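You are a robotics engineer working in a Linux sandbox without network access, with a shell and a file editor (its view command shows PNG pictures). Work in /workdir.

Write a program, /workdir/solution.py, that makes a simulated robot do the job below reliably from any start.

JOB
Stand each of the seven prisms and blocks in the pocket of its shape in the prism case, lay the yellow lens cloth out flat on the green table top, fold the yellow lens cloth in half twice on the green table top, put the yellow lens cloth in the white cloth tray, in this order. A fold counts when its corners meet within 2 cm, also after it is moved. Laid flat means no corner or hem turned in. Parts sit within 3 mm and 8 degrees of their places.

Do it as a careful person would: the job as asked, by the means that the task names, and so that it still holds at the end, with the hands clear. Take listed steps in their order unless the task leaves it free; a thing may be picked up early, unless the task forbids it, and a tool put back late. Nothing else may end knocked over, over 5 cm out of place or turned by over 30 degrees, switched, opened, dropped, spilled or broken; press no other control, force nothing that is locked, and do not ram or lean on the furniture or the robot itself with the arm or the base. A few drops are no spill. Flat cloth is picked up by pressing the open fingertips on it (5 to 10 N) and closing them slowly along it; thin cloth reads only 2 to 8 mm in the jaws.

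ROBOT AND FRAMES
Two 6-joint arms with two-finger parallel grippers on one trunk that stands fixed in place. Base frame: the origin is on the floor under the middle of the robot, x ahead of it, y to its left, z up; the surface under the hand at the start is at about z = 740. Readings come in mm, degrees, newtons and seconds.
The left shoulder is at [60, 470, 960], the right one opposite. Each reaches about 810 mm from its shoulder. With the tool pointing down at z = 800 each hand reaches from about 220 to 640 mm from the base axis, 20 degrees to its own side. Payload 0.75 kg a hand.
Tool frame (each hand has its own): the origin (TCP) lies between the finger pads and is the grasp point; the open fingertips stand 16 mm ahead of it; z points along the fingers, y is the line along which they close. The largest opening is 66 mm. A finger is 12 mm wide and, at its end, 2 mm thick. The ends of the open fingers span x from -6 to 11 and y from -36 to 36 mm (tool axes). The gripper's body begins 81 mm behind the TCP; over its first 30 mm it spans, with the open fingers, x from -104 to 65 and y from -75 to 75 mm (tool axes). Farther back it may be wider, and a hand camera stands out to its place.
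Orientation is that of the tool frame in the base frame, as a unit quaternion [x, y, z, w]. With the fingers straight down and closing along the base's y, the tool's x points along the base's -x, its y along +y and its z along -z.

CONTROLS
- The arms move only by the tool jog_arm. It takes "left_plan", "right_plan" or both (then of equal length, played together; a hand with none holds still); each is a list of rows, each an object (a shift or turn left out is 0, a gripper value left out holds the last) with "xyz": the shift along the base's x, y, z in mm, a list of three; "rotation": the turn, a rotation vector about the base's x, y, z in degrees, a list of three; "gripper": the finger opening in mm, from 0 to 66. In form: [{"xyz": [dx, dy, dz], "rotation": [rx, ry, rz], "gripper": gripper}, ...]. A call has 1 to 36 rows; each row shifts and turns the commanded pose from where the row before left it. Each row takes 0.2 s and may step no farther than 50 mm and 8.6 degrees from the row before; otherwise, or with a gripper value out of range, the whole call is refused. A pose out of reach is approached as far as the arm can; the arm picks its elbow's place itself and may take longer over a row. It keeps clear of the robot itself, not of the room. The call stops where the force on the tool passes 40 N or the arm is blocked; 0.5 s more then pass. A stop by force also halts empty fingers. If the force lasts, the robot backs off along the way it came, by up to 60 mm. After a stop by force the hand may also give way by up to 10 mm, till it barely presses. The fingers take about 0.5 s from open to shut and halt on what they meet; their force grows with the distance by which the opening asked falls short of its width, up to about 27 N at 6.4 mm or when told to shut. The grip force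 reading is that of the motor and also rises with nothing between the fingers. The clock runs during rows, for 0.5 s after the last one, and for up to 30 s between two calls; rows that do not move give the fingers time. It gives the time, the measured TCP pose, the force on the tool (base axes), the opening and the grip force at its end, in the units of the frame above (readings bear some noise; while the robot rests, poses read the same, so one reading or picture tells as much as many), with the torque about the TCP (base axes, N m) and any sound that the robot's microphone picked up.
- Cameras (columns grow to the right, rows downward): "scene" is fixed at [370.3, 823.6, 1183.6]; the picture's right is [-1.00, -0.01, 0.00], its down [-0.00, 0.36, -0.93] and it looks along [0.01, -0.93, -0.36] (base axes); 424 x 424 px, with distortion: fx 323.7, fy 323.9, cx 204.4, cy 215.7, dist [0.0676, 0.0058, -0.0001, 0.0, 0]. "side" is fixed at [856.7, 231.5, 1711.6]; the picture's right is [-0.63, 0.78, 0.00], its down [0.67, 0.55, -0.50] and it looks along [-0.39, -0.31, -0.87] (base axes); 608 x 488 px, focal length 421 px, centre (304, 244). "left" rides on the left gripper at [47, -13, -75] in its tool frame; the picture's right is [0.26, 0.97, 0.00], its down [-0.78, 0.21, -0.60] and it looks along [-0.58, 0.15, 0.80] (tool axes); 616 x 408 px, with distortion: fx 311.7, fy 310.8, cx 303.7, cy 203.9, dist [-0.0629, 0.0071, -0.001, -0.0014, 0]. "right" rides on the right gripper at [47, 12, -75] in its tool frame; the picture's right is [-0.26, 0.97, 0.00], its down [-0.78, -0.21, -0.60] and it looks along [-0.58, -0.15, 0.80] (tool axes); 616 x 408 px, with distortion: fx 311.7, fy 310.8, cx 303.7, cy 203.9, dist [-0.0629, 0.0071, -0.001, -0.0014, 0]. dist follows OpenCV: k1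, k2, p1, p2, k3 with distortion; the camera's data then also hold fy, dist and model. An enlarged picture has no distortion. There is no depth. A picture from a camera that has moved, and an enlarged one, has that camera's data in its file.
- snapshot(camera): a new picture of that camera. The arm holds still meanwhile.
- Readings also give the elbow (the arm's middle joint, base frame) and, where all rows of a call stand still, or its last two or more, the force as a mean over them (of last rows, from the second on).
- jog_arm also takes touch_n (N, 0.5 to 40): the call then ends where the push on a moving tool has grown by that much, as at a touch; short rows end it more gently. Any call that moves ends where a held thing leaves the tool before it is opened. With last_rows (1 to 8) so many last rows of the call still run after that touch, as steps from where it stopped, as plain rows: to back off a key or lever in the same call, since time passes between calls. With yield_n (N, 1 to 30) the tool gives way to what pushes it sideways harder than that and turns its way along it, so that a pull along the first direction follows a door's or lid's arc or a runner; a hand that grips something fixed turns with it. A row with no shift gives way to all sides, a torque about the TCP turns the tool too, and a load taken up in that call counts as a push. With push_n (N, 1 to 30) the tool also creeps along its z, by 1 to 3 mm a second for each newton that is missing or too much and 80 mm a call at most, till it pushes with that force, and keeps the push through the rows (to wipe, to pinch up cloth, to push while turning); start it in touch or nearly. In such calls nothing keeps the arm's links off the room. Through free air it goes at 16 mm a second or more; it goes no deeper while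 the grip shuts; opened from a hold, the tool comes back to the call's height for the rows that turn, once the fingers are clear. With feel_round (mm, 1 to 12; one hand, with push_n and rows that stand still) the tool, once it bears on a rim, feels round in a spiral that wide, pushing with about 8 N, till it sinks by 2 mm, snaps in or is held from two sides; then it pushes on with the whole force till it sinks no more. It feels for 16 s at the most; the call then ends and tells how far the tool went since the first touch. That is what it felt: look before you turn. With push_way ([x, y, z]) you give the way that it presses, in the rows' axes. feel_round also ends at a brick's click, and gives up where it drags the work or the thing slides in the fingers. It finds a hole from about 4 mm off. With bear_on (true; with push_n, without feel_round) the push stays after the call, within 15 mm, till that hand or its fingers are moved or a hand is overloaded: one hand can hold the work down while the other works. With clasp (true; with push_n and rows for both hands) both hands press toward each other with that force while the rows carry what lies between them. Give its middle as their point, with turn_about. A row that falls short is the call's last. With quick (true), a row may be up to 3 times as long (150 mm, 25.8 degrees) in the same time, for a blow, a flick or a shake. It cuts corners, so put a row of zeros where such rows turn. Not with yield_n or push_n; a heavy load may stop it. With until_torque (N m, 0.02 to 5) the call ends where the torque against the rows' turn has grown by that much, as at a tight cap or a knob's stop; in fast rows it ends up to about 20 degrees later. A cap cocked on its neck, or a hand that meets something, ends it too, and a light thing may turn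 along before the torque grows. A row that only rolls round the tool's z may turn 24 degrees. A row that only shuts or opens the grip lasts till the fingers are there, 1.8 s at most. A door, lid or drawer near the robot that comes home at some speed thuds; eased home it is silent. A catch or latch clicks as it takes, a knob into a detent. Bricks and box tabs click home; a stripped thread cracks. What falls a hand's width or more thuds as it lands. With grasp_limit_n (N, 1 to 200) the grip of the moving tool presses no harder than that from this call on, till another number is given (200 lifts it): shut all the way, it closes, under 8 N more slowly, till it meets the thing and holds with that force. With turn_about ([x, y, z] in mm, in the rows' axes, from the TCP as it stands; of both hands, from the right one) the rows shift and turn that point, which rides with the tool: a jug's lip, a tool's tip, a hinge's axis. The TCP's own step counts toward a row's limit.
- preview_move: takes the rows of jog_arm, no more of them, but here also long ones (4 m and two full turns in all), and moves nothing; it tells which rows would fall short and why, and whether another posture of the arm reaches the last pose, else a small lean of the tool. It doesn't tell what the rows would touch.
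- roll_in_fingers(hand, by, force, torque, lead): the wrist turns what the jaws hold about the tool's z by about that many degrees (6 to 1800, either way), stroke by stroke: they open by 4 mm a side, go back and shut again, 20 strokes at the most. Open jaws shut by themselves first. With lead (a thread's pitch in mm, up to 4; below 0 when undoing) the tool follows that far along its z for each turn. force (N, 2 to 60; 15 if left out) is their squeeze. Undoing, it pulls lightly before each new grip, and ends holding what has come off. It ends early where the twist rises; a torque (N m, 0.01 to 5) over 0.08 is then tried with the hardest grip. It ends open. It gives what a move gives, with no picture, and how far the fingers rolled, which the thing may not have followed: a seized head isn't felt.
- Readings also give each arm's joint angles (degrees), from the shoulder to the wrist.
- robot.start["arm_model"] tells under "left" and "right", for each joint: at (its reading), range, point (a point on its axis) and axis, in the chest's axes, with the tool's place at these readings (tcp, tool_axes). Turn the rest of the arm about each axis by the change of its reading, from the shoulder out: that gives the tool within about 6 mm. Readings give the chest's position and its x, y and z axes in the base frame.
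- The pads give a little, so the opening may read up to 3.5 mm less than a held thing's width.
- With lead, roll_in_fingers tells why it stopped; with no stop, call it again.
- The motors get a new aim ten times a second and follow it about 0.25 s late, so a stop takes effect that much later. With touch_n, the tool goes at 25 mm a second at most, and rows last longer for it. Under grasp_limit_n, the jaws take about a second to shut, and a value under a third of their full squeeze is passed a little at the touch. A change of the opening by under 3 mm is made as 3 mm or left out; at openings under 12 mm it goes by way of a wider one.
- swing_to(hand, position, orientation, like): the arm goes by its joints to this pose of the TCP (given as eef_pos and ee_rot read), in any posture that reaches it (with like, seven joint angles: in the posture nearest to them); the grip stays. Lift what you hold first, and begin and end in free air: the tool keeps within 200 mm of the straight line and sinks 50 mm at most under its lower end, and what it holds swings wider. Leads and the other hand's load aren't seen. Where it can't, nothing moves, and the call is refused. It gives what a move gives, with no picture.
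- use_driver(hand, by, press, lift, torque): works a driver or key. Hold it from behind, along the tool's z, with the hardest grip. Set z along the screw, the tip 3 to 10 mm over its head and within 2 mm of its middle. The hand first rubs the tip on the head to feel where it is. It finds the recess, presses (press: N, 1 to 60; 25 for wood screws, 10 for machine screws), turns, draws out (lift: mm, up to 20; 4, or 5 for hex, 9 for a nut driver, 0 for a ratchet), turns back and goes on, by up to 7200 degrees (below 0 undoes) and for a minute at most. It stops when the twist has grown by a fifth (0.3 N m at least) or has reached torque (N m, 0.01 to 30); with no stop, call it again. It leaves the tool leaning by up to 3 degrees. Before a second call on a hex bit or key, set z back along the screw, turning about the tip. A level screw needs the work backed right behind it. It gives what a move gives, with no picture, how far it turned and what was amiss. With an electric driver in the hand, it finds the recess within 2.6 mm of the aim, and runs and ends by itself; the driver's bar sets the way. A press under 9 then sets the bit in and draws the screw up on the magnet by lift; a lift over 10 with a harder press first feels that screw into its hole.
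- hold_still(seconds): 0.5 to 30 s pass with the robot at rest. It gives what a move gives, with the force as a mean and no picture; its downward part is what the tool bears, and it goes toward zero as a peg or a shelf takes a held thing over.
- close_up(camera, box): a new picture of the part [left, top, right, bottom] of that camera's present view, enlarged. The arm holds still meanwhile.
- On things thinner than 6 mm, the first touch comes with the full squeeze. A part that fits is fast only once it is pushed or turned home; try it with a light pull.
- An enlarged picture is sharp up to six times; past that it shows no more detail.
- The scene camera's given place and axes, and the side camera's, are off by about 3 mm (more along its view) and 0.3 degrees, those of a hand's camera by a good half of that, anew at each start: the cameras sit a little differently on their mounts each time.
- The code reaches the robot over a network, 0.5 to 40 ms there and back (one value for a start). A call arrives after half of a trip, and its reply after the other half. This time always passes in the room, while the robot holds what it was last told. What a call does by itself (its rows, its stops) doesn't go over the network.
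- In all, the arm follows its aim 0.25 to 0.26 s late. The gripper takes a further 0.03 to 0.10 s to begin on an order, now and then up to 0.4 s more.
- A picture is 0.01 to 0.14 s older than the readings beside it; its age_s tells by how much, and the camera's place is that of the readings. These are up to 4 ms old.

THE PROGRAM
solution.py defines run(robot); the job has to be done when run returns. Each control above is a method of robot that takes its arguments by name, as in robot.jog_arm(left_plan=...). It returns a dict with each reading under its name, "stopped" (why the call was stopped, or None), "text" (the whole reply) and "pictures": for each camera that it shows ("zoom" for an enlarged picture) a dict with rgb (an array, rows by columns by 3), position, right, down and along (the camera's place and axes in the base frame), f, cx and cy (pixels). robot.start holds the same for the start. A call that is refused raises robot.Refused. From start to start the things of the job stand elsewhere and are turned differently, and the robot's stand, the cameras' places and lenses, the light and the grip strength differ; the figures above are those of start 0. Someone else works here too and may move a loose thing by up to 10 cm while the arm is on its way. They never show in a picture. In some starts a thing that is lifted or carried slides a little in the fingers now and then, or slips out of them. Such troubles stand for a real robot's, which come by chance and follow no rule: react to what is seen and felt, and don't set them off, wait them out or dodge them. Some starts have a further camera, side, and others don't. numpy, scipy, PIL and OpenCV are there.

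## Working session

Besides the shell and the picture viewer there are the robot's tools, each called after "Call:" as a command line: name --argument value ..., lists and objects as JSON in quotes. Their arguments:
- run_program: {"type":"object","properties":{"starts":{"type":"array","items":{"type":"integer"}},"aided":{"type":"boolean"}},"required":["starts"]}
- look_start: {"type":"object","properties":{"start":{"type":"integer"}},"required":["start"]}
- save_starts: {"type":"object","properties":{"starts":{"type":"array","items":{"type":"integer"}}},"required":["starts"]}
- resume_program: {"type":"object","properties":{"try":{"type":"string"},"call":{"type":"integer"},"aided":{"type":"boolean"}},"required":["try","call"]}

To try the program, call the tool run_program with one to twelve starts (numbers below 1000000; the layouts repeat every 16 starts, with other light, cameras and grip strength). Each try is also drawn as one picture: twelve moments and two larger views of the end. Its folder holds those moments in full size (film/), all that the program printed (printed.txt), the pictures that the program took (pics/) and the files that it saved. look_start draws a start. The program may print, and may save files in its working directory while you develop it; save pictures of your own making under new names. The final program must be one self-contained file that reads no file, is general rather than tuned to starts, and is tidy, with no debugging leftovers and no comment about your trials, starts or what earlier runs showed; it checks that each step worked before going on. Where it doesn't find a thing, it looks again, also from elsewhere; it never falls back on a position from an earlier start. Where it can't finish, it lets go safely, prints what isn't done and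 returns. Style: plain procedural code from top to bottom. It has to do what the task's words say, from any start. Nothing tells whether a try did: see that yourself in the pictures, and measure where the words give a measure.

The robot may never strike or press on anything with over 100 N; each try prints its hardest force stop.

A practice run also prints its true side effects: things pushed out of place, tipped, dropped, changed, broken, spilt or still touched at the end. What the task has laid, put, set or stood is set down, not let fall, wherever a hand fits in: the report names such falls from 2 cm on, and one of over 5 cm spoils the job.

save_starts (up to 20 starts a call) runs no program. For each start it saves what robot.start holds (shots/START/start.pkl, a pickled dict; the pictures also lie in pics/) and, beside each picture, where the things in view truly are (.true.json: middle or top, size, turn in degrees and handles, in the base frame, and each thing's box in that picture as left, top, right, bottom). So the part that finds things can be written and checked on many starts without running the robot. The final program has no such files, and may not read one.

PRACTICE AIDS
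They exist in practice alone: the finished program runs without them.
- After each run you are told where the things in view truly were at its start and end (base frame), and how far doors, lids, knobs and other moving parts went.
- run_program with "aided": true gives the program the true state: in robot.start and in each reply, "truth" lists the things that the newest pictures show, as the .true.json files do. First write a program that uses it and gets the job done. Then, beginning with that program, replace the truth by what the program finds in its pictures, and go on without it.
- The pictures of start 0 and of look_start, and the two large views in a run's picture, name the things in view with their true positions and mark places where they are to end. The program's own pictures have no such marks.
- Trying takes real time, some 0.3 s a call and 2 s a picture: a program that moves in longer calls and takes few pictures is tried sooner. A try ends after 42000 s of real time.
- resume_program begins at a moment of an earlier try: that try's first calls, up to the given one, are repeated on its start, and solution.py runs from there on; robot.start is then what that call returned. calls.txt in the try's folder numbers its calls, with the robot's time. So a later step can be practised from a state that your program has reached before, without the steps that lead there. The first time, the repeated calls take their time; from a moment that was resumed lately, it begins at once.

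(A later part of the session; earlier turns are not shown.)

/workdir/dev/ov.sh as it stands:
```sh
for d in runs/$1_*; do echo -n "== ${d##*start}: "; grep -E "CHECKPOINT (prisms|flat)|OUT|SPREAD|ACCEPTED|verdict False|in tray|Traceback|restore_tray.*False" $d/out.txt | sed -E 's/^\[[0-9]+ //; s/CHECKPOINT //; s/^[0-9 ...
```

```bash
cd /workdir && cat src/80_fold.py
```

```text
# ---------------------------------------------------------------- handling the cloth

TIP = np.array([0.0, 0.0, 16.0])
ACROSS = {"left": -1.0, "right": 1.0}
# A pinch has one fingertip on the cloth and ploughs a corner or hem up to it with the other. Its tries for one
# ply and for two: the opening, how far inside the cloth its middle lies, and how much lower the outer fingertip is.
CLOTH_PINCHES = {1: [(32.0, 9.0, 1.0), (36.0, 14.0, 1.0), (32.0, 23.0, 0.0)],
                 2: [(40.0, 13.0, 1.8), (42.0, 14.0, 2.4), (46.0, 17.0, 1.2)]}
TOP_PINCH = 2


def tip(hand):
    return apply(tool(hand), TIP)


def tip_pose(point, yaw, lean):
    """The pose that puts the lower part of the fingertips on a point."""
    R = pointing(yaw, lean)
    return point + UP * 6.0 * abs(R[2, 0]) + np.clip(lean / 6.0, -4.0, 4.0) * bearing(yaw) - R @ TIP, R


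def effort(hand, pose):
    """Joints for a pose and how awkward they are; (None, inf) out of reach."""
    q = posture_for(hand, pose)
    if q is None:
        return None, np.inf
    beyond = np.array([q[1] - 60.0, 48.0 - q[2], abs(q[3]), 40.0 - q[4], abs(q[5]) - 100.0]).clip(0)
    return q, beyond @ [2.0, 1.5, 0.1, 1.0, 0.3]


def arm_points(hand, q):
    """Points on a hand's body and its forearm."""
    pose, (_, elbow, wrist) = tool_at(hand, q), chain(hand, q)
    forearm = [box_corners(point, [25.0] * 3) for point in np.linspace(wrist, elbow, 6)]
    return np.concatenate([apply(pose, BODY_CORNERS), apply(pose, BODY[:, 0]), [apply(pose, TIP)], *forearm])


def apart(ways):
    """How much room both hands leave each other in these stances."""
    for hand, way in ways.items():
        if "points" not in way:
            way["points"] = arm_points(hand, way["q"])
    return min(clearance(ways[a]["pose"], ways[a]["gape"], ways[b]["points"]) for a, b in (HANDS, HANDS[::-1]))


def apart_at(joints):
    return apart({hand: {"q": q, "pose": tool_at(hand, q), "gape": 66.0} for hand, q in joints.items()})


def things():
    """Points on the tray's rim, on the case and on the prisms."""
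    rim = along_outline(SQUARE * TRAY_SIDE, 6.0, 0.0)[0]
    return np.concatenate([apply(world["tray"], rim + z * UP) for z in (8.0, TRAY_HEIGHT - 3.0)] + [obstacles(None)])


def stances(hand, options, gape=0.0):
    """From (point, yaw, lean, cost), the ways in which a hand can have its fingertips there; the best first."""
    ways, points = [], things()
    for point, yaw, lean, cost in options:
        pose = tip_pose(point, yaw, lean)
        q, awkward = effort(hand, pose)
        if q is not None:
            room = clearance(pose, gape, points[np.abs(points - pose[0]).max(axis=1) < 170.0])
            cost += awkward + 0.25 * abs(lean - 15.0) + 3.0 * max(0.0, 14.0 - room)
            if room > 4.0:
                ways.append({"cost": cost, "point": point, "yaw": yaw, "lean": lean, "gape": gape, "pose": pose, "q": q})
    return sorted(ways, key=lambda way: way["cost"])


def joint_stances(options):
    """Choices from each hand's stances that keep the hands apart; the best first."""
    choices = itertools.product(*(ways[:36] for ways in options.values()))
    for choice in sorted(choices, key=lambda ways: sum(way["cost"] for way in ways)):
        if len(choice) == 1 or apart(dict(zip(options, choice))) > 30.0:
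            yield dict(zip(options, choice))


def closing_way(corner, yaw):
    """The heading from the outer finger to the inner one."""
    return corner["inward"] + wrap(yaw + 90.0 - corner["inward"], 180.0)


def pinch_point(corner, depth):
    return lifted(corner["at"], TABLE_Z) + depth * bearing(corner["inward"])


def hover_joints(hand, way):
    """Joints that hold a hand over its stance, so that its camera has the spot in plain view; None out of reach."""
    for back, rise in ((35.0, 70.0), (15.0, 55.0), (0.0, 40.0)):
        point = way["point"] + rise * UP - (back + 0.85 * rise * np.tan(np.radians(way["lean"]))) * bearing(way["yaw"])
        q = joints_for(hand, tip_pose(point, way["yaw"], way["lean"]), way["q"], 0.5)
        if q is not None:
            return q
    return None


def pinch_stances(hand, corner, penalty=lambda yaw: 0.0):
    """Stances for pinching a corner or a spot of a hem; `penalty` weighs the hand's heading."""
    (gape, depth, drop), found = CLOTH_PINCHES[corner.get("plies", 1)][0], []
    options = [(pinch_point(corner, depth), yaw, lean, 0.1 * abs(off) + penalty(yaw))
               for off, side, lean in itertools.product(range(-45, 46, 15), (-90, 90), (-30, -15, 0, 15, 30, 40, 47))
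               for yaw in [wrap(corner["inward"] + off + side)]]
    for way in stances(hand, options, gape)[:45]:
        way.update(corner=corner, hover=hover_joints(hand, way))
        way["cost"] += effort(hand, pinch_pose(way, -6.0, drop))[1] - effort(hand, way["pose"])[1]
        found += [way] * bool(way["hover"] is not None and way["cost"] < np.inf)
    return sorted(found, key=lambda way: way["cost"])


def has_cloth(hand):
    return 0.8 < opening(hand) < 14.0


def sharpened(corner, view):
    """A corner as a close view shows it, but no farther off, as a raised one seems to be; None if it is not there."""
    cloth, green, seen = chart([view], region_of(rectangle(frame_of(corner), 110.0, 110.0)))
    outline, inward = outline_of(cloth) if cloth.any() else np.zeros((0, 2)), bearing(corner["inward"])[:2]
    outline = outline[(np.linalg.norm(outline - corner["at"], axis=1) < 28.0) & (map_at(depth_in(seen), outline) > 3.0)]
    if len(outline) < 8:
        return corner if "plies" in corner and not map_at(green, [corner["at"] + 25.0 * inward])[0] else None
    away = np.linalg.norm(outline - corner["at"], axis=1)
    found = outline[(outline @ inward + 0.2 * away if corner["angle"] < 140.0 else away).argmin()]
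    sight = unit(corner["at"] - view["pose"][0][:2])
    return dict(corner, at=found - max(0.0, (found - corner["at"]) @ sight - 3.0) * sight)


def inspect(chosen):
    """Take the hands over their stances, and give the corners as seen from there; None if one is not found."""
    swing_all({hand: way["hover"] for hand, way in chosen.items()}, TABLE_Z + 65.0)
    corners = {hand: sharpened(way["corner"], look(hand)) for hand, way in chosen.items()}
    return None if None in corners.values() else corners


def roll_for(way, drop, gape):
    """The turn that makes the outer fingertip lower than the inner one by `drop`."""
    return np.degrees(drop / np.maximum(gape, 14.0))[..., None] * bearing(closing_way(way["corner"], way["yaw"]) - 90.0)


def pinch_pose(way, height, drop):
    """A stance's pose at a height, rolled so that the outer fingertip is the lower one."""
    position, R = tip_pose(way["point"] + height * UP, way["yaw"], way["lean"])
    rolled = to_matrix(roll_for(way, drop, way["gape"])) @ R
    return position + (R - rolled) @ TIP + way["gape"] / 2 * abs(rolled[2, 1]) * UP, rolled


def rub(rows, force, **options):
    """Play each hand's rows while it presses down."""
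    plans = {hand + "_plan": [{}, {}] + own + [{}] for hand, own in rows.items()}
    take_readings(world["robot"].jog_arm(push_n=force, push_way=[0, 0, -1], **plans, **options))


def press_and_close(chosen):
    """Press the open fingertips on the cloth's corners and close them slowly."""
    def poses(height):
        return {hand: pinch_pose(way, height, way["drop"]) for hand, way in chosen.items()}

    high = {hand: shifted(pose, -0.5 * chosen[hand]["lean"] * bearing(chosen[hand]["yaw"])) for hand, pose in poses(42.0).items()}
    move({hand: [high[hand], pose] for hand, pose in poses(13.0).items()}, 15.0, {hand: way["gape"] for hand, way in chosen.items()})
    settle(poses(8.0), 1.5, 2)
    if max(gap(tool(hand), pose)[0] for hand, pose in poses(8.0).items()) > 15.0:
        return
    move({hand: [pose] for hand, pose in poses(-2.0).items()}, 4.0)
    for hand, way in chosen.items():
        way["touch"] = lifted(tip(hand), TABLE_Z) + opening(hand) / 2 * bearing(closing_way(way["corner"], way["yaw"]))
    for _ in range(5):
        plans, rows = {}, int(max(opening(hand) for hand in chosen) / 4.0) + 1
        for hand, way in chosen.items():
            left = opening(hand) * (opening(hand) > 6.0)
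            step = left / rows / 2 * bearing(closing_way(way["corner"], way["yaw"]))
            gapes = np.linspace(left, 0.0, rows + 1)
            plans[hand + "_plan"] = [{"gripper": left}] + [
                {"gripper": float(gape), "xyz": step.tolist(), "rotation": roll.tolist()}
                for gape, roll in zip(gapes[1:], np.diff(roll_for(way, way["drop"], gapes), axis=0))] + [{}, {}]
        reply = take_readings(world["robot"].jog_arm(push_n=7.0, push_way=[0, 0, -1], **plans))
        if not reply["stopped"] and all(opening(hand) < 6.0 or reply[hand + "_gripper_force"] > 12.0 for hand in chosen):
            break
    if any(opening(hand) > 3.5 and world["readings"][hand + "_gripper_force"] < 12.0 for hand in chosen):
        log("EARLY", opening("left"), opening("right"))
        set_grips({hand: 0.0 for hand in chosen}, 3)


def release(hands, gape=24.0):
    """Open the fingers a little and lift them off the cloth."""
    set_grips({hand: gape for hand in hands}, 3)
    move({hand: [shifted(tool(hand), 25.0 * UP - 25.0 * tool(hand)[1][:, 2])] for hand in hands}, 10.0)


def pinch(chosen, first=0):
    """Pinch up the cloth at these stances, in another way where a hand misses. Tells whether all hands have got it."""
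    empty = dict(chosen)
    for attempt in range(3):
        corners = inspect(empty)
        if corners is None:
            break
        for hand, way in empty.items():
            gape, depth, drop = CLOTH_PINCHES[way["corner"].get("plies", 1)][(first + attempt) % 3]
            way.update(corner=corners[hand], point=pinch_point(corners[hand], depth), gape=gape, depth=depth, drop=drop)
            world[hand]["stance"] = way
        press_and_close(empty)
        empty = {hand: way for hand, way in empty.items() if not has_cloth(hand) or opening(hand) < 1.25}
        if not empty:
            return True
        release(empty)
    if len(empty) < len(chosen):
        release([hand for hand in chosen if hand not in empty])
    return False


def plan_way(ways, yaws, start):
    """Poses that lead the fingertips through points, near the headings wished for, with the hands leaning as their
    reach needs. Gives them and the last stances, or None."""
    poses, last = {hand: [] for hand in ways}, start
    for k in range(len(next(iter(ways.values())))):
        choices = {}
        for hand, way in ways.items():
            yaw, lean, most = last[hand]["yaw"], last[hand]["lean"], min(47.0 + 0.4 * (way[k][2] - TABLE_Z), 85.0)
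            found = stances(hand, [
                (way[k], yaw + spin, min(lean + tilt, most), 0.15 * (abs(spin) + abs(tilt)) + 0.4 * abs(wrap(yaw + spin - yaws[hand][k])))
                for spin in (-80, -50, -30, -15, -5, 0, 5, 15, 30, 50, 80) for tilt in (-40, -25, -10, 0, 10, 25, 40)
                if -36.0 < lean + tilt <= most + 10.0])
            choices[hand] = [stance for stance in found if abs(stance["q"][5] - last[hand]["q"][5]) < 170.0]
        last = next(joint_stances(choices), None)
        if last is None:
            return None
        for hand, way in last.items():
            poses[hand].append(way["pose"])
    return poses, last


def lead(ways, yaws, speed=25.0):
    """Lead the fingertips through points. Tells whether they got through, still holding the cloth."""
    plan = plan_way(ways, yaws, {hand: world[hand]["stance"] for hand in ways})
    if plan is None or not all(has_cloth(hand) for hand in ways):
        return False
    for hand in ways:
        world[hand]["stance"] = plan[1][hand]
    return move(plan[0], speed) and all(has_cloth(hand) for hand in ways)


def bar():
    """Middle, heading from right to left, and length of the line between the fingertips of both hands."""
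    line = tip("left") - tip("right")
    return (tip("left") + tip("right")) / 2, heading(line), np.linalg.norm(line)


def lead_bar(steps, speed=25.0):
    """Lead the line between the fingertips through steps like those of bar(); the hands turn with it."""
    ways = {hand: [middle + side * length * bearing(angle) for middle, angle, length in steps]
            for hand, side in zip(HANDS, (0.5, -0.5))}
    return lead(ways, {hand: [angle + world[hand]["to bar"] for _, angle, _ in steps] for hand in HANDS}, speed)


def stretch(middle, angle, length, most):
    """Draw the hands apart till the cloth holds them back. Gives the length at which it is just taut."""
    while length < most and lead_bar([(middle, angle, length + 9.0)], 10.0):
        length += 9.0
        taut = bar()[2]
        if taut < length - 6.0:
            lead_bar([(middle, angle, 2 * taut - length - 6.0)], 10.0)
            return taut - 6.0
    return length


def turn_to_front(hand, corner, angle):
    """By how much a hand turns that holds a corner, on a bar with this heading, till that corner is a far one. A cloth
    that lies beyond the bar gets turned over on the way."""
    slant = ACROSS[hand] * wrap(corner["inward"] - angle + 90.0)
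    return wrap(90.0 - angle) - ACROSS[hand] * min(2.0 * slant, 90.0) * (0.0 < slant < 90.0)


def lay_down(end):
    """Lift the cloth by both hands, draw it taut, let it hang before the table's edge and trail it over that edge to a
    point. Tells whether it went well."""
    middle, angle, length = bar()
    for hand in HANDS:
        way, outward = world[hand]["stance"], heading(end - [0.0, ACROSS[hand] * length / 2, 0.0] - world[hand]["shoulder"])
        off = wrap(way["yaw"] - outward) + turn_to_front(hand, way["corner"], angle)
        world[hand]["to bar"] = outward + np.clip(off, -60.0, 60.0) - 90.0
    top = end + [-215.0, 0.0, 340.0]
    rise = [(lifted(middle + t * (top - middle), TABLE_Z + z * (top[2] - TABLE_Z)), angle + t * wrap(90.0 - angle),
             length - 6.0) for t, z in ((0.0, 0.15), (0.05, 0.4), (0.2, 0.7), (0.45, 0.9), (0.7, 1.0), (1.0, 1.0))]
    if not lead_bar(rise):
        return False
    length = stretch(top, 90.0, length - 6.0, 340.0)
    for near, dip in ((187.0, 90.0), (200.0, 90.0), (215.0, 0.0), (245.0, 0.0), (290.0, 0.0))[2 if world["edge"] < 210.0 else 0:]:
        way = [(near + 35.0, 335.0), (near, 305.0), (near + 2.0, 300.0 - dip), (near + 85.0, 250.0 - dip),
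               (end[0] - 170.0, 160.0 - 0.7 * dip), (end[0] - 70.0, 50.0), (end[0] - 22.0, 17.0), (end[0], 7.0)]
        log("  near", near)
        if lead_bar([(np.array([x, end[1], TABLE_Z + z]), 90.0, length) for x, z in way]):
            return True
    return False


def draping(end, out, room=np.inf):
    """The fingertips' way down that trails a hanging cloth onto the table, to lie from `end` along `out`.

    It begins no farther from `end` than `room` times the hanging length.
    """
    steps = [(1.34, 1.2), (1.22, 1.03), (0.97, 0.88), (0.6, 0.55), (0.25, 0.2), (0.08, 0.04), (0.0, 0.0)]
    return [np.maximum(end + 360.0 * min(x, room) * out + (360.0 * z + 7.0) * UP, [205.0, -np.inf, 0.0]) for x, z in steps]


def trail(hand, way, yaw):
    """Lift the cloth by one hand till it hangs free, and trail it down this way. Tells whether it went well."""
    first = tip(hand)
    rise = [lifted(first + t * (way[0] - first), max(first[2], TABLE_Z + z * (way[0][2] - TABLE_Z)))
            for t, z in ((0.0, 0.13), (0.0, 0.4), (0.1, 0.65), (0.3, 0.9), (0.7, 1.0))]
    return lead({hand: rise + way}, {hand: [yaw] * len(rise + way)})


def trail_across(hand, place):
    """Trail the cloth along a free strip of the table that both hands reach. Gives its direction, or None."""
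    blocked, lanes, shoulder = cKDTree(things()[things()[:, 0] > 200.0, :2]), [], world[hand]["shoulder"]
    for angle, x, y in itertools.product(range(0, 360, 15), (-30, 0, 30, 60), range(-90, 91, 30)):
        out = bearing(angle)
        lane = place[0] + [x, y, 0.0] + np.outer(np.linspace(-190.0, 190.0, 17), out)
        cost = (130.0 - blocked.query(lane[:, :2])[0].min()).clip(0) + 4.0 * (265.0 - lane[:, 0].min()).clip(0)
        reach = np.linalg.norm([(lane[0] - shoulder)[:2], (draping(lane[0], out)[0] - shoulder)[:2]], axis=1)
        cost += 1.5 * (reach - [680.0, 720.0]).clip(0).sum() + 0.3 * abs(lane[8, 1]) + 0.3 * abs(abs(out[1]) * 100.0 - 70.0)
        lanes.append((cost, lane[0], out))
    lanes.sort(key=lambda lane: lane[0])
    for (_, end, out), room in itertools.product(lanes[:12:4] + lanes[20:200:30], (1.34, 1.15, 0.95)):
        if has_cloth(hand) and trail(hand, draping(end, out, room), heading(end - shoulder)):
            return out
    return None


def put_down(place):
    """Set down whatever the hands still hold, and let go of it."""
    holding = [hand for hand in HANDS if has_cloth(hand)]
    if holding and tip(holding[-1])[2] > TABLE_Z + 30.0:
        hand = max(holding, key=opening)
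        other, holding = HANDS[hand == "left"], [hand]
        release([other], 66.0)
        swing(other, rest(other))
        if trail_across(hand, place) is None and has_cloth(hand):
            outward = heading(place[0] - world[hand]["shoulder"])
            low = stances(hand, [(place[0] + 20.0 * UP - back * bearing(outward), outward, lean, back)
                                 for lean in (0, 15, 30, 45) for back in (0.0, 60.0, 120.0)])
            if low:
                swing(hand, low[0]["q"], TABLE_Z + 200.0, 25.0)
    if holding:
        release(holding)


def push_tray(travel):
    """Slide the tray to the right or to the left, with the open right fingers at the middle of its side."""
    middle, way = world["tray"][0], world["tray"][1][:, 1] * np.sign(travel[1])
    first, last = (lifted(point - TRAY_SIDE / 2 * way, TABLE_Z + 8.0) for point in (middle - 28.0 * way, middle + travel - 3.0 * way))
    points = (first + 60.0 * UP, first, first + 17.0 * way, last, last - 15.0 * way + 60.0 * UP)
    for lean, side in itertools.product((0, 15, -15, 30), (0, 180)):
        poses = [tip_pose(point, heading(way) + side, lean) for point in points]
        joints = [posture_for("right", pose) for pose in poses]
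        if all(q is not None for q in joints) and np.ptp(joints, axis=0).max() < 75.0:
            return swing("right", joints[0], grip=60.0) and all(move({"right": [pose]}, 12.0) for pose in poses[1:])
    return False
```

```bash
cd /workdir && bash dev/ov.sh 115 | cut -c1-900; python3 dev/so.py 115 | head -70
```

```text
== 112: 71s] prisms 41;687s] flat 334;strip 40 [24.] true 12/11;strip 5 [31.] true 12/11;846s] OUT 1;1014s] flat 484;strip 40 [6.] true 6/6;strip 5 [6.] true 6/6;1217s] OUT 1;1618s] Traceback (most recent call last):;
== 113: 60s] prisms 37;291s] flat 148;320s] OUT 1;386s] flat 196;strip 40 [18.] true 26/26;strip 5 [25.] true 26/26;532s] OUT 1;1067s] flat 530;strip 40 [16.] true 13/3;strip 5 [9.] true 13/3;packet 40 [24.] true 23/21;packet 5 [39.] true 23/21;1370s] OUT 1;
== 114: 72s] prisms 41;390s] flat 196;strip 40 [5.] true 7/7;strip 5 [6.] true 7/7;packet 40 [11.] true 22/22;packet 5 [12.] true 22/22;686s] in tray 1.97;686s] verdict False true 23;686s] OUT 1;1059s] flat 516;strip 40 [8.] true 9/4;strip 5 [7.] true 9/4;packet 40 [12.] true 15/11;packet 5 [11.] true 15/11;1369s] in tray 15.75;tray 40 [10.] true 18/11;tray 5 [13.] true 18/11;1375s] ACCEPTED;1375s] OUT 3;
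== 115: 61s] prisms 37;300s] flat 154;strip 40 [7.] true 8/4;strip 5 [5.] true 8/4;packet 40 [38.] true 22/16;625s] OUT 1;1069s] flat 545;strip 40 [15.] true 5/5;strip 5 [1.] true 5/5;packet 40 [7.] true 7/5;packet 5 [6.] true 7/5;1375s] in tray 11.48;tray 40 [10.] true 10/8;tray 5 [10.] true 10/8;1381s] ACCEPTED;1381s] OUT 3;
== 116: 69s] prisms 41;519s] flat 256;strip 40 [14.] true 12/6;strip 5 [15.] true 12/6;packet 40 [15.] true 22/20;packet 5 [12.] true 22/20;828s] in tray 11.00;tray 40 [16.] true 22/21;tray 5 [17.] true 22/21;834s] OUT 1;1160s] flat 573;strip 40 [12.] true 10/9;strip 5 [11.] true 10/9;packet 40 [14.] true 13/9;packet 5 [19.] true 13/9;1440s] OUT 1;
== 117: 58s] prisms 37;294s] flat 145;strip 40 [14.] true 12/8;strip 5 [10.] true 12/8;packet 40 [19.] true 20/15;604s] OUT 1;822s] flat 405;strip 40 [1.] true 2/2;strip 5 [1.] true 2/2;packet 40 [4.] true 11/11;packet 5 [1.] true 11/11;1109s] in tray 21.16;tray 40 [11.] true 12/11;tray 5 [12.] true 12/11;1115s] ACCEPTED;1118s] OUT 1;1630s] Traceback (most recent call last):;
== 119: 80s] prisms 43;292s] flat 135;strip 40 [5.] true 5/5;strip 5 [5.] true 5/5;packet 40 [14.] true 20/15;packet 5 [14.] true 20/15;592s] in tray 9.00;tray 40 [14.] true 18/15;tray 5 [14.] true 18/15;599s] ACCEPTED;602s] OUT 1;1506s] flat 736;1538s] verdict False true 12;1538s] OUT 1;
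== 121: 63s] prisms 37;301s] flat 147;strip 40 [3.] true 2/2;strip 5 [3.] true 2/2;packet 40 [8.] true 15/12;packet 5 [11.] true 15/12;622s] in tray -0.84;tray 40 [18.] true 19/18;tray 5 [19.] true 19/18;628s] OUT 1;920s] flat 459;strip 40 [1.] true 11/11;strip 5 [12.] true 11/11;packet 40 [16.] true 23/13;packet 5 [14.] true 23/13;1228s] in tray -3.16;tray 40 [14.] true 16/9;tray 5 [14.] true 16/9;1234s] ACCEPTED;1237s] OUT 1;1436s] flat 712;strip 40 [14.] true 12/8;strip 5 [16.] true 12/8;packet 40 [9.] true 9/9;packet 5 [9.] true 9/9;1734s] in tray -5.39;tray 40 [10.] true 11/11;tray 5 [11.] true 11/11;1741s] ACCEPTED;1741s] OUT 3;
== 122: 67s] prisms 37;516s] flat 257;strip 40 [10.] true 11/7;strip 5 [9.] true 11/7;packet 40 [12.] true 14/12;packet 5 [12.] true 14/12;811s] in tray 13.00;tray 40 [16.] true 16/14;tray 5 [17.] true 16/14;817s] OUT 1;1078s] flat 541;strip 40 [7.] true 7/3;strip 5 [5.] true 7/3;packet 40 [12.] true 20/10;1370s] in tray 11.86;tray 40 [20.] true 20/8;tray 5 [17.] true 20/8;1376s] OUT 1;
== 125: 64s] prisms 37;278s] flat 140;strip 40 [34.] true 89/88;strip 5 [38.] true 89/88;448s] OUT 1;854s] flat 432;913s] verdict False true 56;913s] OUT 1;1450s] flat 714;strip 40 [2.] true 3/2;strip 5 [2.] true 3/2;packet 40 [18.] true 19/15;packet 5 [18.] true 19/15;1745s] OUT 1;
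== 126: 75s] prisms 42;1595s] flat 723;strip 40 [8.] true 10/9;strip 5 [7.] true 10/9;packet 40 [19.] true 18/18;packet 5 [19.] true 18/18;1845s] OUT 1;
== 127: 69s] prisms 41;827s] flat 384;strip 40 [13.] true 15/14;strip 5 [14.] true 15/14;1095s] verdict False true 24;1095s] OUT 1;1628s] Traceback (most recent call last):;

115 112 far [7, -8, 5]      near [9, 11, 3]     
115 112 far [5, -3, 0]      near [5, 1, 3]      
115 113
115 113 far [-4, -26, 1]    near [-1, -22, -1]  
115 113 far [2, 2, 13]      near [7, 24, 5]      | fold2 D22 +0,+3 +6,+2 +3,-18
115 114 far [1, -7, 1]      near [0, -4, 12]     | fold2 D22 +4,-6 +20,-10 +10,-3 | stowed D23 +1,-5 +21,-10 +8,-3
115 114 far [-3, 2, 8]      near [2, -1, 8]      | fold2 D15 +0,+1 +9,-5 +4,-5 | stowed D17 -1,-2 +6,-10 +0,-11 | end D17 -1,-2 +6,-10 +0,-11
115 115 far [4, -2, 7]      near [1, 23, -3]     | fold2 D21 +7,-1 +16,+1 +5,-3
115 115 far [5, 1, 2]       near [7, -1, 7]      | fold2 D7 +5,-2 +3,-2 +5,-1 | stowed D9 +3,-3 +0,-4 -3,-7 | end D9 +3,-3 +0,-4 -3,-7
115 116 far [4, -5, 10]     near [13, -7, 9]     | fold2 D22 +8,-3 +12,-16 +3,-7 | stowed D22 +8,-7 +10,-18 -2,-14
115 116 far [7, -5, 4]      near [8, 13, 0]      | fold2 D13 +7,-4 +6,-4 +1,-9
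115 117 far [4, -7, 9]      near [0, 16, -4]     | fold2 D19 +2,-6 +4,+2 +14,-2
115 117 far [0, 2, 1]       near [4, 4, 2]       | fold2 D11 +1,+1 +9,-7 +9,+1 | stowed D11 +2,-2 +8,-8 +7,-7 | end D11 +2,-2 +8,-8 +7,-7
115 119 far [4, -3, 1]      near [5, 3, 8]       | fold2 D20 +6,-5 +0,+5 -7,+1 | stowed D18 +4,-5 +1,+5 -10,+0 | end D18 +4,-5 +1,+5 -10,+0
115 119
115 121 far [-2, 0, 1]      near [-3, 1, 2]      | fold2 D14 -2,+1 -3,+9 -8,+9 | stowed D18 -3,-1 -3,+6 -16,+8
115 121 far [9, -6, -3]     near [3, 3, 1]       | fold2 D22 +11,-3 +11,-2 +10,-8 | stowed D16 +8,-4 +6,-3 +5,-4 | end D16 +8,-4 +6,-3 +5,-4
115 121 far [3, -7, 9]      near [2, 2, 0]       | fold2 D9 +4,-6 +0,+0 -3,+1 | stowed D11 -1,-5 -6,-7 -9,-6 | end D11 -1,-5 -6,-7 -9,-6
115 122 far [0, -7, 8]      near [5, 1, 6]       | fold2 D13 +3,-3 +12,-3 +6,-2 | stowed D16 +3,-5 +13,-6 +8,-8
115 122 far [0, -3, 6]      near [2, -2, 10]     | fold2 D19 +1,-2 +8,-5 +4,-3 | stowed D20 +0,-3 +6,-5 +0,-7
115 125 far [-14, -87, 7]   near [8, 18, -4]    
115 125
115 125 far [2, -1, 2]      near [1, -2, 6]      | fold2 D18 +4,-2 +15,+1 +5,+6
115 126 far [1, -9, 5]      near [-16, 12, 4]    | fold2 D18 +1,-4 +17,-7 +12,-3
115 127 far [4, -13, 6]     near [8, 6, 7]       | fold2 D23 +5,-10 +16,+10 +14,+4
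```

```bash
cd /workdir && cat dev/so.py; cat dev/cj.py | head -150
```

```text
# offsets of upper tip from lower tip at strip corners (from peeks): along strip (+ = ahead), across (+ = overshoot)
exec(open('/workdir/dev/off.py').read())
for r in sorted(sum((glob.glob('/workdir/runs/%s*'%p) for p in sys.argv[1:]),[])):
    L=pickle.load(open(r+'/log.pkl','rb')); low=None; s=''
    for v in L['views']:
        tag=v.get('result')
        if not tag: continue
        T=np.array(v['truth']['yellow lens cloth']['own_corners'])
        if tag=='brought' and pdist(T).min()>200:
            o=np.argsort(-T[:,0]); f=sorted(o[:2],key=lambda k:-T[k,1]); n=sorted(o[2:],key=lambda k:-T[k,1]); low=[f[0],n[0],n[1],f[1]]; s+='\n'+r.split('/')[-1][:3]+' %3s'%r.split('t')[-1]
        elif low and tag=='strip':
            a=unit((T[low[0]]-T[low[3]])*[1,1,0]); b=np.cross(a,UP); A=np.array([a,b,UP])
            s+=' far %-15s near %-15s'%((A@(T[low[1]]-T[low[0]])).round().astype(int).tolist(),(A@(T[low[2]]-T[low[3]])).round().astype(int).tolist())
        elif low and tag in('fold2','stowed','end') and pdist(T).max()<80:
            h=heading(T.mean(0)-np.array(v['truth']['yellow lens cloth']['centre'])); A=np.array([bearing(h+45),bearing(h-45),UP])
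            s+=' | %s D%d '%(tag,pdist(T).max())+' '.join('%+d,%+d'%tuple((A@(T[k]-T[low[0]]))[:2].round()) for k in low[1:])
    print(s,end='')
trace('calibrate_arm','pinch','lay_down','push_tray','scrape','swivel','flatten','fold_over','stow',args=0)
def TC(): return np.array(TRUTH['yellow lens cloth']['own_corners'])
def own():
    t=TRUTH.get('yellow lens cloth'); return t and (np.array(t['own_corners']).astype(int).tolist(),t['lies_open'],t['top_z'])
_pw=plan_way
def plan_way(*a):
    r=_pw(*a)
    if r is None: log('NO PLAN')
    return r
_sc=see_cloth
def see_cloth():
    world['tag']='watch'; o=_sc(); world['tag']=None
    if o is not None:
        sides,stray=shape_of(o,four_corners(o,0.)); log('SEE area',area_of(o)/9e4,sides.round(),stray,own())
        if area_of(o)>7e4 and TRUTH:
            q=quadrangle(o,0.); T=TC(); s=''
            for k in range(4):
                j=np.linalg.norm(q[k]-T[:,:2],axis=1).argmin(); c=corner_of(o,q,k)
                s+=' | d%2d z%2d s%2d b%2d'%(np.linalg.norm(q[k]-T[j,:2]),T[j,2]-740,c['short'],c['blunt'])
            log('STATE',TRUTH['yellow lens cloth']['lies_open'],'t%d'%(TRUTH['yellow lens cloth']['top_z']-740),s,sides_of(q).round().astype(int),q.mean(0).round().astype(int),round(heading(pose_of(q)[1][:,0])))
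    return o
_insp=inspect
def inspect(ch):
    world['tag']='hover'; r=_insp(ch); world['tag']=None
    log(' inspect',{h[0]:(w['corner']['at'].round().tolist(),r and r[h]['at'].round().tolist(),round(w['yaw']),w['lean'],round(w['cost'])) for h,w in ch.items()}); return r
_pc=press_and_close
def press_and_close(ch):
    T=TC() if TRUTH else np.zeros((4,3)); _pc(ch)
    for h,w in ch.items():
        d=np.linalg.norm(T[:,:2]-w['corner']['at'],axis=1); k=d.argmin(); R=turn(2,-w['corner']['inward']); c=lifted(w['corner']['at'],TABLE_Z)
        log('PINCH',h[0],w['corner'].get('plies',1),int(w['depth']),'off %d lean %d ang %d r %d'%(wrap(w['yaw']+90-w['corner']['inward'],180),w['lean'],w['corner']['angle'],reach_to(h,c)),'k%d d%d z%d'%(k,d[k],T[k,2]-741),'open',opening(h),'touch',(R@(w.get('touch',c)-c))[:2].round(),'pin',(R@(tip(h)-c))[:2].round())
PROBE=[True]
def probe(tag,hands):
    if tag.startswith('peek'): return peeks(tag,hands)
    if not PROBE[0]: return
    world['tag']='film:'+tag
    if tag=='tight':
        T=TC(); h=list(hands)[-1]; c=T[np.linalg.norm(T-tip(h),axis=1).argmin()]; look('scene',box_corners(lifted(c,750)+[-15,15,0],[35,35,10])); world['tag']=None; return
    for h in hands: look(h)
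    if tag!='look': look('scene',box_corners(lifted(TC().mean(0),770),[130,160,40]))
    world['tag']='film:look' if tag=='look' else None
    if tag!='look': log('  probe',tag,TC().astype(int).tolist(),{h[0]:(tip(h).round().astype(int).tolist(),opening(h)) for h in hands})
def result(tag):
    if not TRUTH: return
    T=TC(); D=np.linalg.norm(T[:,None]-T[None],axis=2); VIEWS[-1]['result']=tag
    log('RES',tag,'max %.0f'%D.max(),['%d/%d: %+.0f %+.0f %+.0f'%(i,j,*(T[i]-T[j])) for i in range(4) for j in range(i) if D[i,j]<80])
def prepare(robot):
    wake_up(robot); locate_case(); swing('right',rest('right'),grip=66.)
    calibrate_arm('left',['left']); swing('left',rest('left')); calibrate_arm('right',['left','right'])
    for n in OUTLINES:
        if n in TRUTH: world['loose'][n]=(np.array(TRUTH[n]['centre']),np.eye(3))
    clear_place(); checkpoint('cal')
def cloth_job(f=None):
    r=(f or fold_and_stow)(); log('FAILED',r); print(r)
    if r: put_down(world['place'])
    if not r: log('restored',restore_tray())
    result('end')
real_run=run
def run(robot): dev_run(robot,main)
_meas=measures
def measures(quad,outline,depth,length):
    r=_meas(quad,outline,depth,length); T=TC(); D=np.sort(np.linalg.norm(T[:,None]-T[None],axis=2),axis=1)
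    worst=D[:,1].max() if length>200 else D.max(); log('   verdict',r,'true %.0f'%worst); return r or worst<40

def rel(tag,targets):
    if not TRUTH: return
    T=TC(); s=''
    for h,t in targets.items():
        s+=' |%s'%h[0]
        for a in range(4):
            d=turn(2,-t['inward'])@(T[a]-lifted(t['at'],741))
            if np.linalg.norm(d)<70: s+=' %d:%+d %+d z%d'%(a,*d.round())
    log('  REL',tag,s)
def low_view(p,h):
    o=[(p-back*bearing(h+e)+(38.-p[2]+740)*UP,h+e+ACROSS['right']*CAMYAW,lean,2*abs(e)+1.5*(110-back)) for back in (110.,90.,70.,50.) for e in (0,-12,12) for lean in (-15,0,15,30)]
    w=stances('right',[x for x in o if tip_pose(*x[:3])[0][0]>205.],66.)
    return w[0]['q'] if w else None
CAMYAW=10.
def peeks(tag,ks):
    if not ks: return
    outline,quad=see_quadrangle(); VIEWS[-1]['quad']=(tag,quad,outline)
    for k in ks:
        c=corner_of(outline,quad,k); p=pinch_point(c,12.)+4*UP
        if 'tray' in tag: p=p+3*UP
        step_aside(['left'])
        for off,tilt in ((0,8),(-45,55),(0,52),(45,55)):
            q=viewpoint('right',p,210.,sight_line(c['inward']+off,tilt),(300,120)) if tilt<10 else low_view(p,c['inward']+off)
            if q is not None and swing('right',q,TABLE_Z+45.,grip=66.):
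                world['tag']='film:'+tag; look('right',box_corners(p+8*bearing(c['inward']),[36,36,5])); VIEWS[-1]['peek']=(tag,k,off,tilt,c,quad); world['tag']=None
        rel(tag,{'right':c})
```

```bash
cd /workdir && cat src/70_cloth.py
```

```text
# ---------------------------------------------------------------- seeing the cloth and the tray

CLOTH_SIDE, TRAY_SIDE, TRAY_HEIGHT = 290.0, 210.0, 25.0
MAP_STEP = 2.0
MAP = grid_on((150, -800), (950, 600), MAP_STEP, TABLE_Z + 1.5)
SQUARE = np.array([[1.0, 1], [-1, 1], [-1, -1], [1, -1]]) / 2


def cloth_mask(view):
    """What is yellow in a picture, with the pale sheen on the ridges within it."""
    r, g, b = np.moveaxis(cv2.GaussianBlur(view["rgb"], (0, 0), 0.6) + 4.0, -1, 0).clip(1.0)
    yellow = r * g / (b * b) * (r > 0.9 * g) * (r < 1.55 * g) * (g > 35)
    width = int(view["focal"] / 36) * 2 + 1
    within = cv2.morphologyEx((yellow > 3.0).astype(np.uint8), cv2.MORPH_CLOSE, np.ones((width, width), np.uint8))
    return (within > 0) & (yellow > 1.8)


def largest_patch(mask):
    labels = ndimage.label(mask)[0]
    return ndimage.binary_fill_holes(labels == 1 + np.bincount(labels.ravel(), minlength=2)[1:].argmax())


def depth_in(region):
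    """How far each cell of the map lies inside a region; below zero outside it."""
    inner, outer = (cv2.distanceTransform(part.astype(np.uint8), cv2.DIST_L2, 5) for part in (region, ~region))
    return (inner - outer - np.where(region, 0.5, -0.5)).clip(-500, 500) * MAP_STEP


def map_at(values, points):
    cells = (np.asarray(points, float)[..., :2] - MAP[0, 0, :2]) / MAP_STEP
    return ndimage.map_coordinates(values, [cells[..., 1], cells[..., 0]], order=1, mode="nearest")


def region_of(polygon):
    cells = (np.asarray(polygon)[:, :2] - MAP[0, 0, :2]) / MAP_STEP * 16
    return cv2.fillPoly(np.zeros(MAP.shape[:2], np.uint8), [cells.round().astype(np.int32)], 1, shift=4) > 0


def outline_of(region):
    """Points round a region of the map, counter-clockwise and 2 mm apart."""
    contours = cv2.findContours(region.astype(np.uint8), cv2.RETR_EXTERNAL, cv2.CHAIN_APPROX_NONE)[0]
    line = max(contours, key=len)[::-1, 0] * MAP_STEP + MAP[0, 0, :2]
    line = ndimage.gaussian_filter1d(line, 0.8, axis=0, mode="wrap")
    line = np.r_[line, line[:1]]
    marks = np.r_[0.0, np.cumsum(np.linalg.norm(np.diff(line, axis=0), axis=1))]
    return np.array([np.interp(np.arange(0.0, marks[-1] - 1.0, 2.0), marks, axis) for axis in line.T]).T


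def rectangle(place, length, width):
    """The corners of a level rectangle round a pose, counter-clockwise from its far left one."""
    return apply(place, np.c_[SQUARE * [length, width], np.zeros(4)])


def tray_region():
    return region_of(rectangle(world["tray"], TRAY_SIDE, TRAY_SIDE))


def swing_all(goals, floor=TABLE_Z + 70.0, grip=66.0):
    """Take hands through free air to their joints, together."""
    tracks = {hand: swing_track(hand, q, floor, ()) for hand, q in goals.items()}
    follow(pace(tracks, 45.0), {hand: [grip] for hand in goals})
    return all(gap(tool(hand), tool_at(hand, q))[0] < 15.0 or swing(hand, q, floor) for hand, q in goals.items())


def rest(hand):
    return posture_for(hand, (world[hand]["shoulder"] + [280.0, 0.0, 60.0], pointing(0.0, 15.0)))


def step_aside(hands):
    for hand in hands:
        if np.abs(world[hand]["q"] - rest(hand)).max() > 5.0:
            swing(hand, rest(hand))


def reach_to(hand, point):
    return np.linalg.norm(np.asarray(point)[..., :2] - world[hand]["shoulder"][:2], axis=-1)


def watch(spot):
    """Pictures of a spot of the table from high above, taken by the hands that are near enough."""
    target, goals = lifted(spot, TABLE_Z), {}
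    near = sorted(HANDS, key=lambda hand: reach_to(hand, target))
    near = near if reach_to(near[1], target) <= 770.0 else near[:1]
    for hand in near:
        outward = heading(target - world[hand]["shoulder"])
        options = (viewpoint(hand, target, distance, sight_line(outward, tilt), (305, 95 + 50 * len(near)), outward)
                   for distance, tilt in ((510.0, 18.0), (460.0, 5.0), (435.0, -8.0), (380.0, -15.0)))
        goals[hand] = next((q for q in options if q is not None), None)
    near = [hand for hand in near if goals[hand] is not None]
    if len(near) == 2 and apart_at(goals) < 30.0:
        near = near[:1]
    swing_all({hand: goals[hand] if hand in near else rest(hand) for hand in HANDS})
    return [look(hand) for hand in near]


def chart(views, region=True):
    """Maps of the cloth within a region, of the bare table and of all that the views show."""
    yellow, seen = share_seen(views, [cloth_mask(view) for view in views], MAP)
    green = share_seen(views, [table_and_glass(view)[0] for view in views], MAP)[0]
    return largest_patch(region & (yellow > np.maximum(0.3, 1.1 * green))), green > 0.3, seen > 0.5


def see_cloth():
    """The cloth's outline, from as many views as it takes to see all of it; None if it is nowhere on the table."""
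    views, spot, outline = [], world["cloth"], None
    elsewhere = [(450, -50), (520, -380), (520, 250), (680, -250), (420, -600), (420, 550)]
    for _ in range(7):
        views += watch(spot)
        cloth, _, seen = chart(views)
        if cloth.sum() * MAP_STEP ** 2 < 5000.0:
            spot = elsewhere[0]
            elsewhere = elsewhere[1:] + [spot]
            continue
        outline, world["cloth"] = outline_of(cloth), MAP[cloth].mean(axis=0)
        cut = outline[map_at(depth_in(seen), outline) < 3.0]
        if len(cut) < 3:
            break
        spot = cut[np.linalg.norm(cut - spot[:2], axis=1).argmax()]
    return outline


def area_of(outline):
    return cv2.contourArea(outline.astype(np.float32))


def four_corners(outline, out):
    """An outline's corners as a rectangle's, counter-clockwise from the far left one as seen along the heading `out`."""
    yaw = out + wrap(cv2.minAreaRect(outline.astype(np.float32))[2] - out, 90.0)
    return [{"at": outline[(outline @ bearing(yaw + angle)[:2]).argmax()], "inward": yaw + angle + 180.0, "angle": 90.0}
            for angle in (45.0, 135.0, 225.0, 315.0)]


def shape_of(outline, corners):
    """The lengths of the left, near, right and far side between four corners, and how far the outline strays from them."""
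    points = np.array([corner["at"] for corner in corners])
    stray = max(abs(cv2.pointPolygonTest(points.astype(np.float32), point, True)) for point in outline.tolist())
    return np.linalg.norm(np.roll(points, -1, axis=0) - points, axis=1), stray


def quadrangle(outline, out):
    """Where straight lines along an outline's four sides meet, counter-clockwise from the far left as seen along `out`."""
    ends, lines = np.array([corner["at"] for corner in four_corners(outline, out)]), []
    for first, last in zip(ends, np.roll(ends, -1, axis=0)):
        length, along = np.linalg.norm(last - first), unit(last - first)
        x, y = np.array([along, [-along[1], along[0]]]) @ (outline - (first + last) / 2).T
        own = (np.abs(x) < 0.5 * length - 14.0) & (np.abs(y) < 35.0)
        dx, dy, *point = cv2.fitLine((outline[own] if own.sum() > 5 else np.array([first, last])).astype(np.float32),
                                     cv2.DIST_HUBER, 1.5, 0.01, 0.01).ravel()
        lines.append([-dy, dx, dy * point[0] - dx * point[1]])
    meetings = np.cross(np.roll(lines, 1, axis=0), lines)
    return meetings[:, :2] / (meetings[:, 2:] + 1e-9)


def corner_of(outline, quad, k):
    """A corner of the cloth's quadrangle, with how far the cloth stops short of it and how blunt it is there."""
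    inward = heading(unit(quad[k - 1] - quad[k]) + unit(quad[(k + 1) % 4] - quad[k]))
    depth, across = ((outline - quad[k]) @ turn(2, inward)[:2, :2]).T
    return {"at": quad[k], "inward": inward, "angle": 90.0, "short": depth.min(), "blunt": np.ptp(across[depth < depth.min() + 9.0]) - 18.0}


def frame_of(spot):
    return lifted(spot["at"], TABLE_Z), turn(2, spot["inward"])


def find_tip(hand, corner, within, height=2.0):
    """The cloth's corner near a given one, as a hand's camera shows it, and whether the table shows beyond it.
    None if no cloth lies there."""
    view, frame = look(hand), frame_of(corner)
    grid, free = grid_on((-within, -within), (within, within), 0.5, height), ~finger_mask(view)
    yellow = sample(cloth_mask(view) & free, project(view, apply(frame, grid))) > 0.5
    points = grid[largest_patch(yellow) & yellow]
    if len(points) < 120:
        return None
    foremost = points[points[:, 0] < points[:, 0].min() + 20.0]
    point = np.array([foremost[:, 0].max() - 0.5 * np.sqrt(len(foremost)), foremost[:, 1].mean(), 0.0])
    beyond = apply(frame, point + grid_on((-3, -4), (0, 5), 1.0, height))
    return dict(corner, at=apply(frame, point)[:2], plain=sample(free, project(view, beyond)).min() > 0.5)


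def innermost_line(strength):
    """The row in each column of a line of strong cells that runs right across a picture, as far down as one does."""
    gain, steps = strength * np.linspace(1.0, 4.0, len(strength))[:, None], np.arange(-4, 5)
    totals, bend = [gain[:, 0]], -0.03 * steps ** 2
    for column in gain.T[1:]:
        totals.append(column + ndimage.grey_dilation(totals[-1], structure=bend))
    rows = [totals.pop().argmax()]
    for total in totals[::-1]:
        near = np.clip(rows[-1] + steps, 0, len(total) - 1)
        rows.append(near[(total[near] + bend).argmax()])
    return np.array(rows[::-1])


def layer_tips(view, corner):
    """The tips of the layers at a corner of the folded cloth: those on its outline, and that of the innermost hem."""
    grid = apply(frame_of(corner), grid_on((-30, -40), (65, 40), 0.25, 4.0)).transpose(1, 0, 2)
    pixels = project(view, grid)
    yellow, seen = sample(cloth_mask(view), pixels) > 0.5, inside(view, pixels, 12.0)
    if not yellow.any() or yellow[seen].all():
        return np.zeros((0, 3))
    red, _, blue = np.log(np.moveaxis(sample(view["rgb"], pixels), -1, 0) + 20.0)
    tint = cv2.GaussianBlur(red - blue, (0, 0), 1.2)
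    own, other, shade = np.median(tint[yellow]), np.median(tint[seen & ~yellow]), np.median(red[yellow]) - red
    cloth = largest_patch((tint > other + (own - other) * np.interp(shade, (0.2, 0.6), (0.5, 0.68))) | yellow & (shade < 0.1))
    step = ndimage.gaussian_filter(np.where(cloth | yellow, red, 3.5), 1.6, order=(1, 0)).clip(0)
    hem = innermost_line(seen * np.minimum(ndimage.white_tophat(step, (17, 1)) / 0.012, 1.0) ** 2)
    rim = np.where(cloth.any(axis=0), cloth.argmax(axis=0), len(cloth) - 1)
    peaks = [find_peaks(slope * np.arange(len(rim)) - rim, prominence=3.0, wlen=41)[0] for slope in (-0.3, 0.3)]
    peaks = np.concatenate(peaks + [[rim.argmin()]])
    peaks, top = peaks[rim[peaks] < rim.min() + 100], ndimage.uniform_filter1d(hem.astype(float), 5).argmin()
    return np.r_[grid[rim[peaks], peaks], [grid[hem[top], top]]]


def pose_of(quad):
    return lifted(quad.mean(axis=0), TABLE_Z), turn(2, heading(quad[0] + quad[3] - quad[1] - quad[2]))


def sides_of(quad):
    return np.linalg.norm(np.roll(quad, -1, axis=0) - quad, axis=1)


def find_tray(views):
    """The pose of the tray's floor, by matching a white square on the green; None if the views do not show it."""
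    greens = [table_and_glass(view)[0] for view in views]
    whites = [(view["rgb"].min(axis=2) > 85) & ~green & ~cloth_mask(view) for view, green in zip(views, greens)]
    white, green = (share_seen(views, masks, MAP + (TRAY_HEIGHT - 4.0) * UP)[0] for masks in (whites, greens))
    evidence, half, best = np.float32(white * (MAP[..., 0] > 200.0) - green), 90, (0.0, None)
    for yaw in np.arange(-45.0, 45.0, 1.5):
        pattern = np.zeros((2 * half + 1, 2 * half + 1), np.float32)
        for side, value in ((TRAY_SIDE + 40.0, -1.0), (TRAY_SIDE, 1.0), (TRAY_SIDE - 70.0, 0.3)):
            corners = (SQUARE @ turn(2, yaw)[:2, :2].T * side / MAP_STEP + half) * 16
            cv2.fillPoly(pattern, [corners.round().astype(np.int32)], value, shift=4)
        _, score, _, (x, y) = cv2.minMaxLoc(cv2.filter2D(evidence, -1, pattern / np.abs(pattern).sum()))
        if score > best[0]:
            best = (score, (lifted(MAP[y, x], TABLE_Z + 3.0), turn(2, yaw)))
    return best[1] if best[0] > 0.4 else None


def corners_along(outline):
    """The convex corners of an outline, each with its place, inward bisector and angle."""
    def angles(reach):
        ahead, behind = np.roll(outline, -reach, axis=0) - outline, np.roll(outline, reach, axis=0) - outline
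        return np.degrees(np.arctan2(behind[:, 1], behind[:, 0]) - np.arctan2(ahead[:, 1], ahead[:, 0])) % 360, ahead

    wide, ahead = angles(14)
    fine = angles(6)[0]
    blunt = wide + fine
    peaks = np.flatnonzero((blunt == ndimage.minimum_filter1d(blunt, 21, mode="wrap")) & (wide < 150))
    return [{"at": outline[k], "inward": heading(ahead[k]) + wide[k] / 2, "angle": wide[k],
             "doubt": abs(wide[k] - 92.0) + 0.7 * abs(fine[k] - 98.0)} for k in peaks]


def choose_place(room):
    """The pose at which the flat cloth has room on the table, within reach of both hands."""
    clear = depth_in(~region_of(rectangle(world["case"], *2 * CASE_HALF[:2])))
    middles = grid_on((390, -220), (425, 5), 5.0, TABLE_Z).reshape(-1, 1, 3)
    rim = middles + along_outline(SQUARE * 295.0, 20.0, 0.0)[0]
    nearest = map_at(clear, rim).min(axis=1)
    cost = 2.0 * (30.0 - map_at(room, rim[:, rim[0, :, 0] > 280.0]).min(axis=1)).clip(0)
    cost += 3.0 * (30.0 - nearest).clip(0) + 0.3 * (70.0 - nearest).clip(0) - 0.5 * middles[:, 0, 0]
    reach = reach_to("left", middles + [147.0, 147.0, 0.0])[:, 0]
    cost += 0.1 * reach + 0.4 * (reach - 670.0).clip(0) + 10.0 * (reach - 700.0).clip(0)
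    return middles[cost.argmin(), 0], np.eye(3)
```

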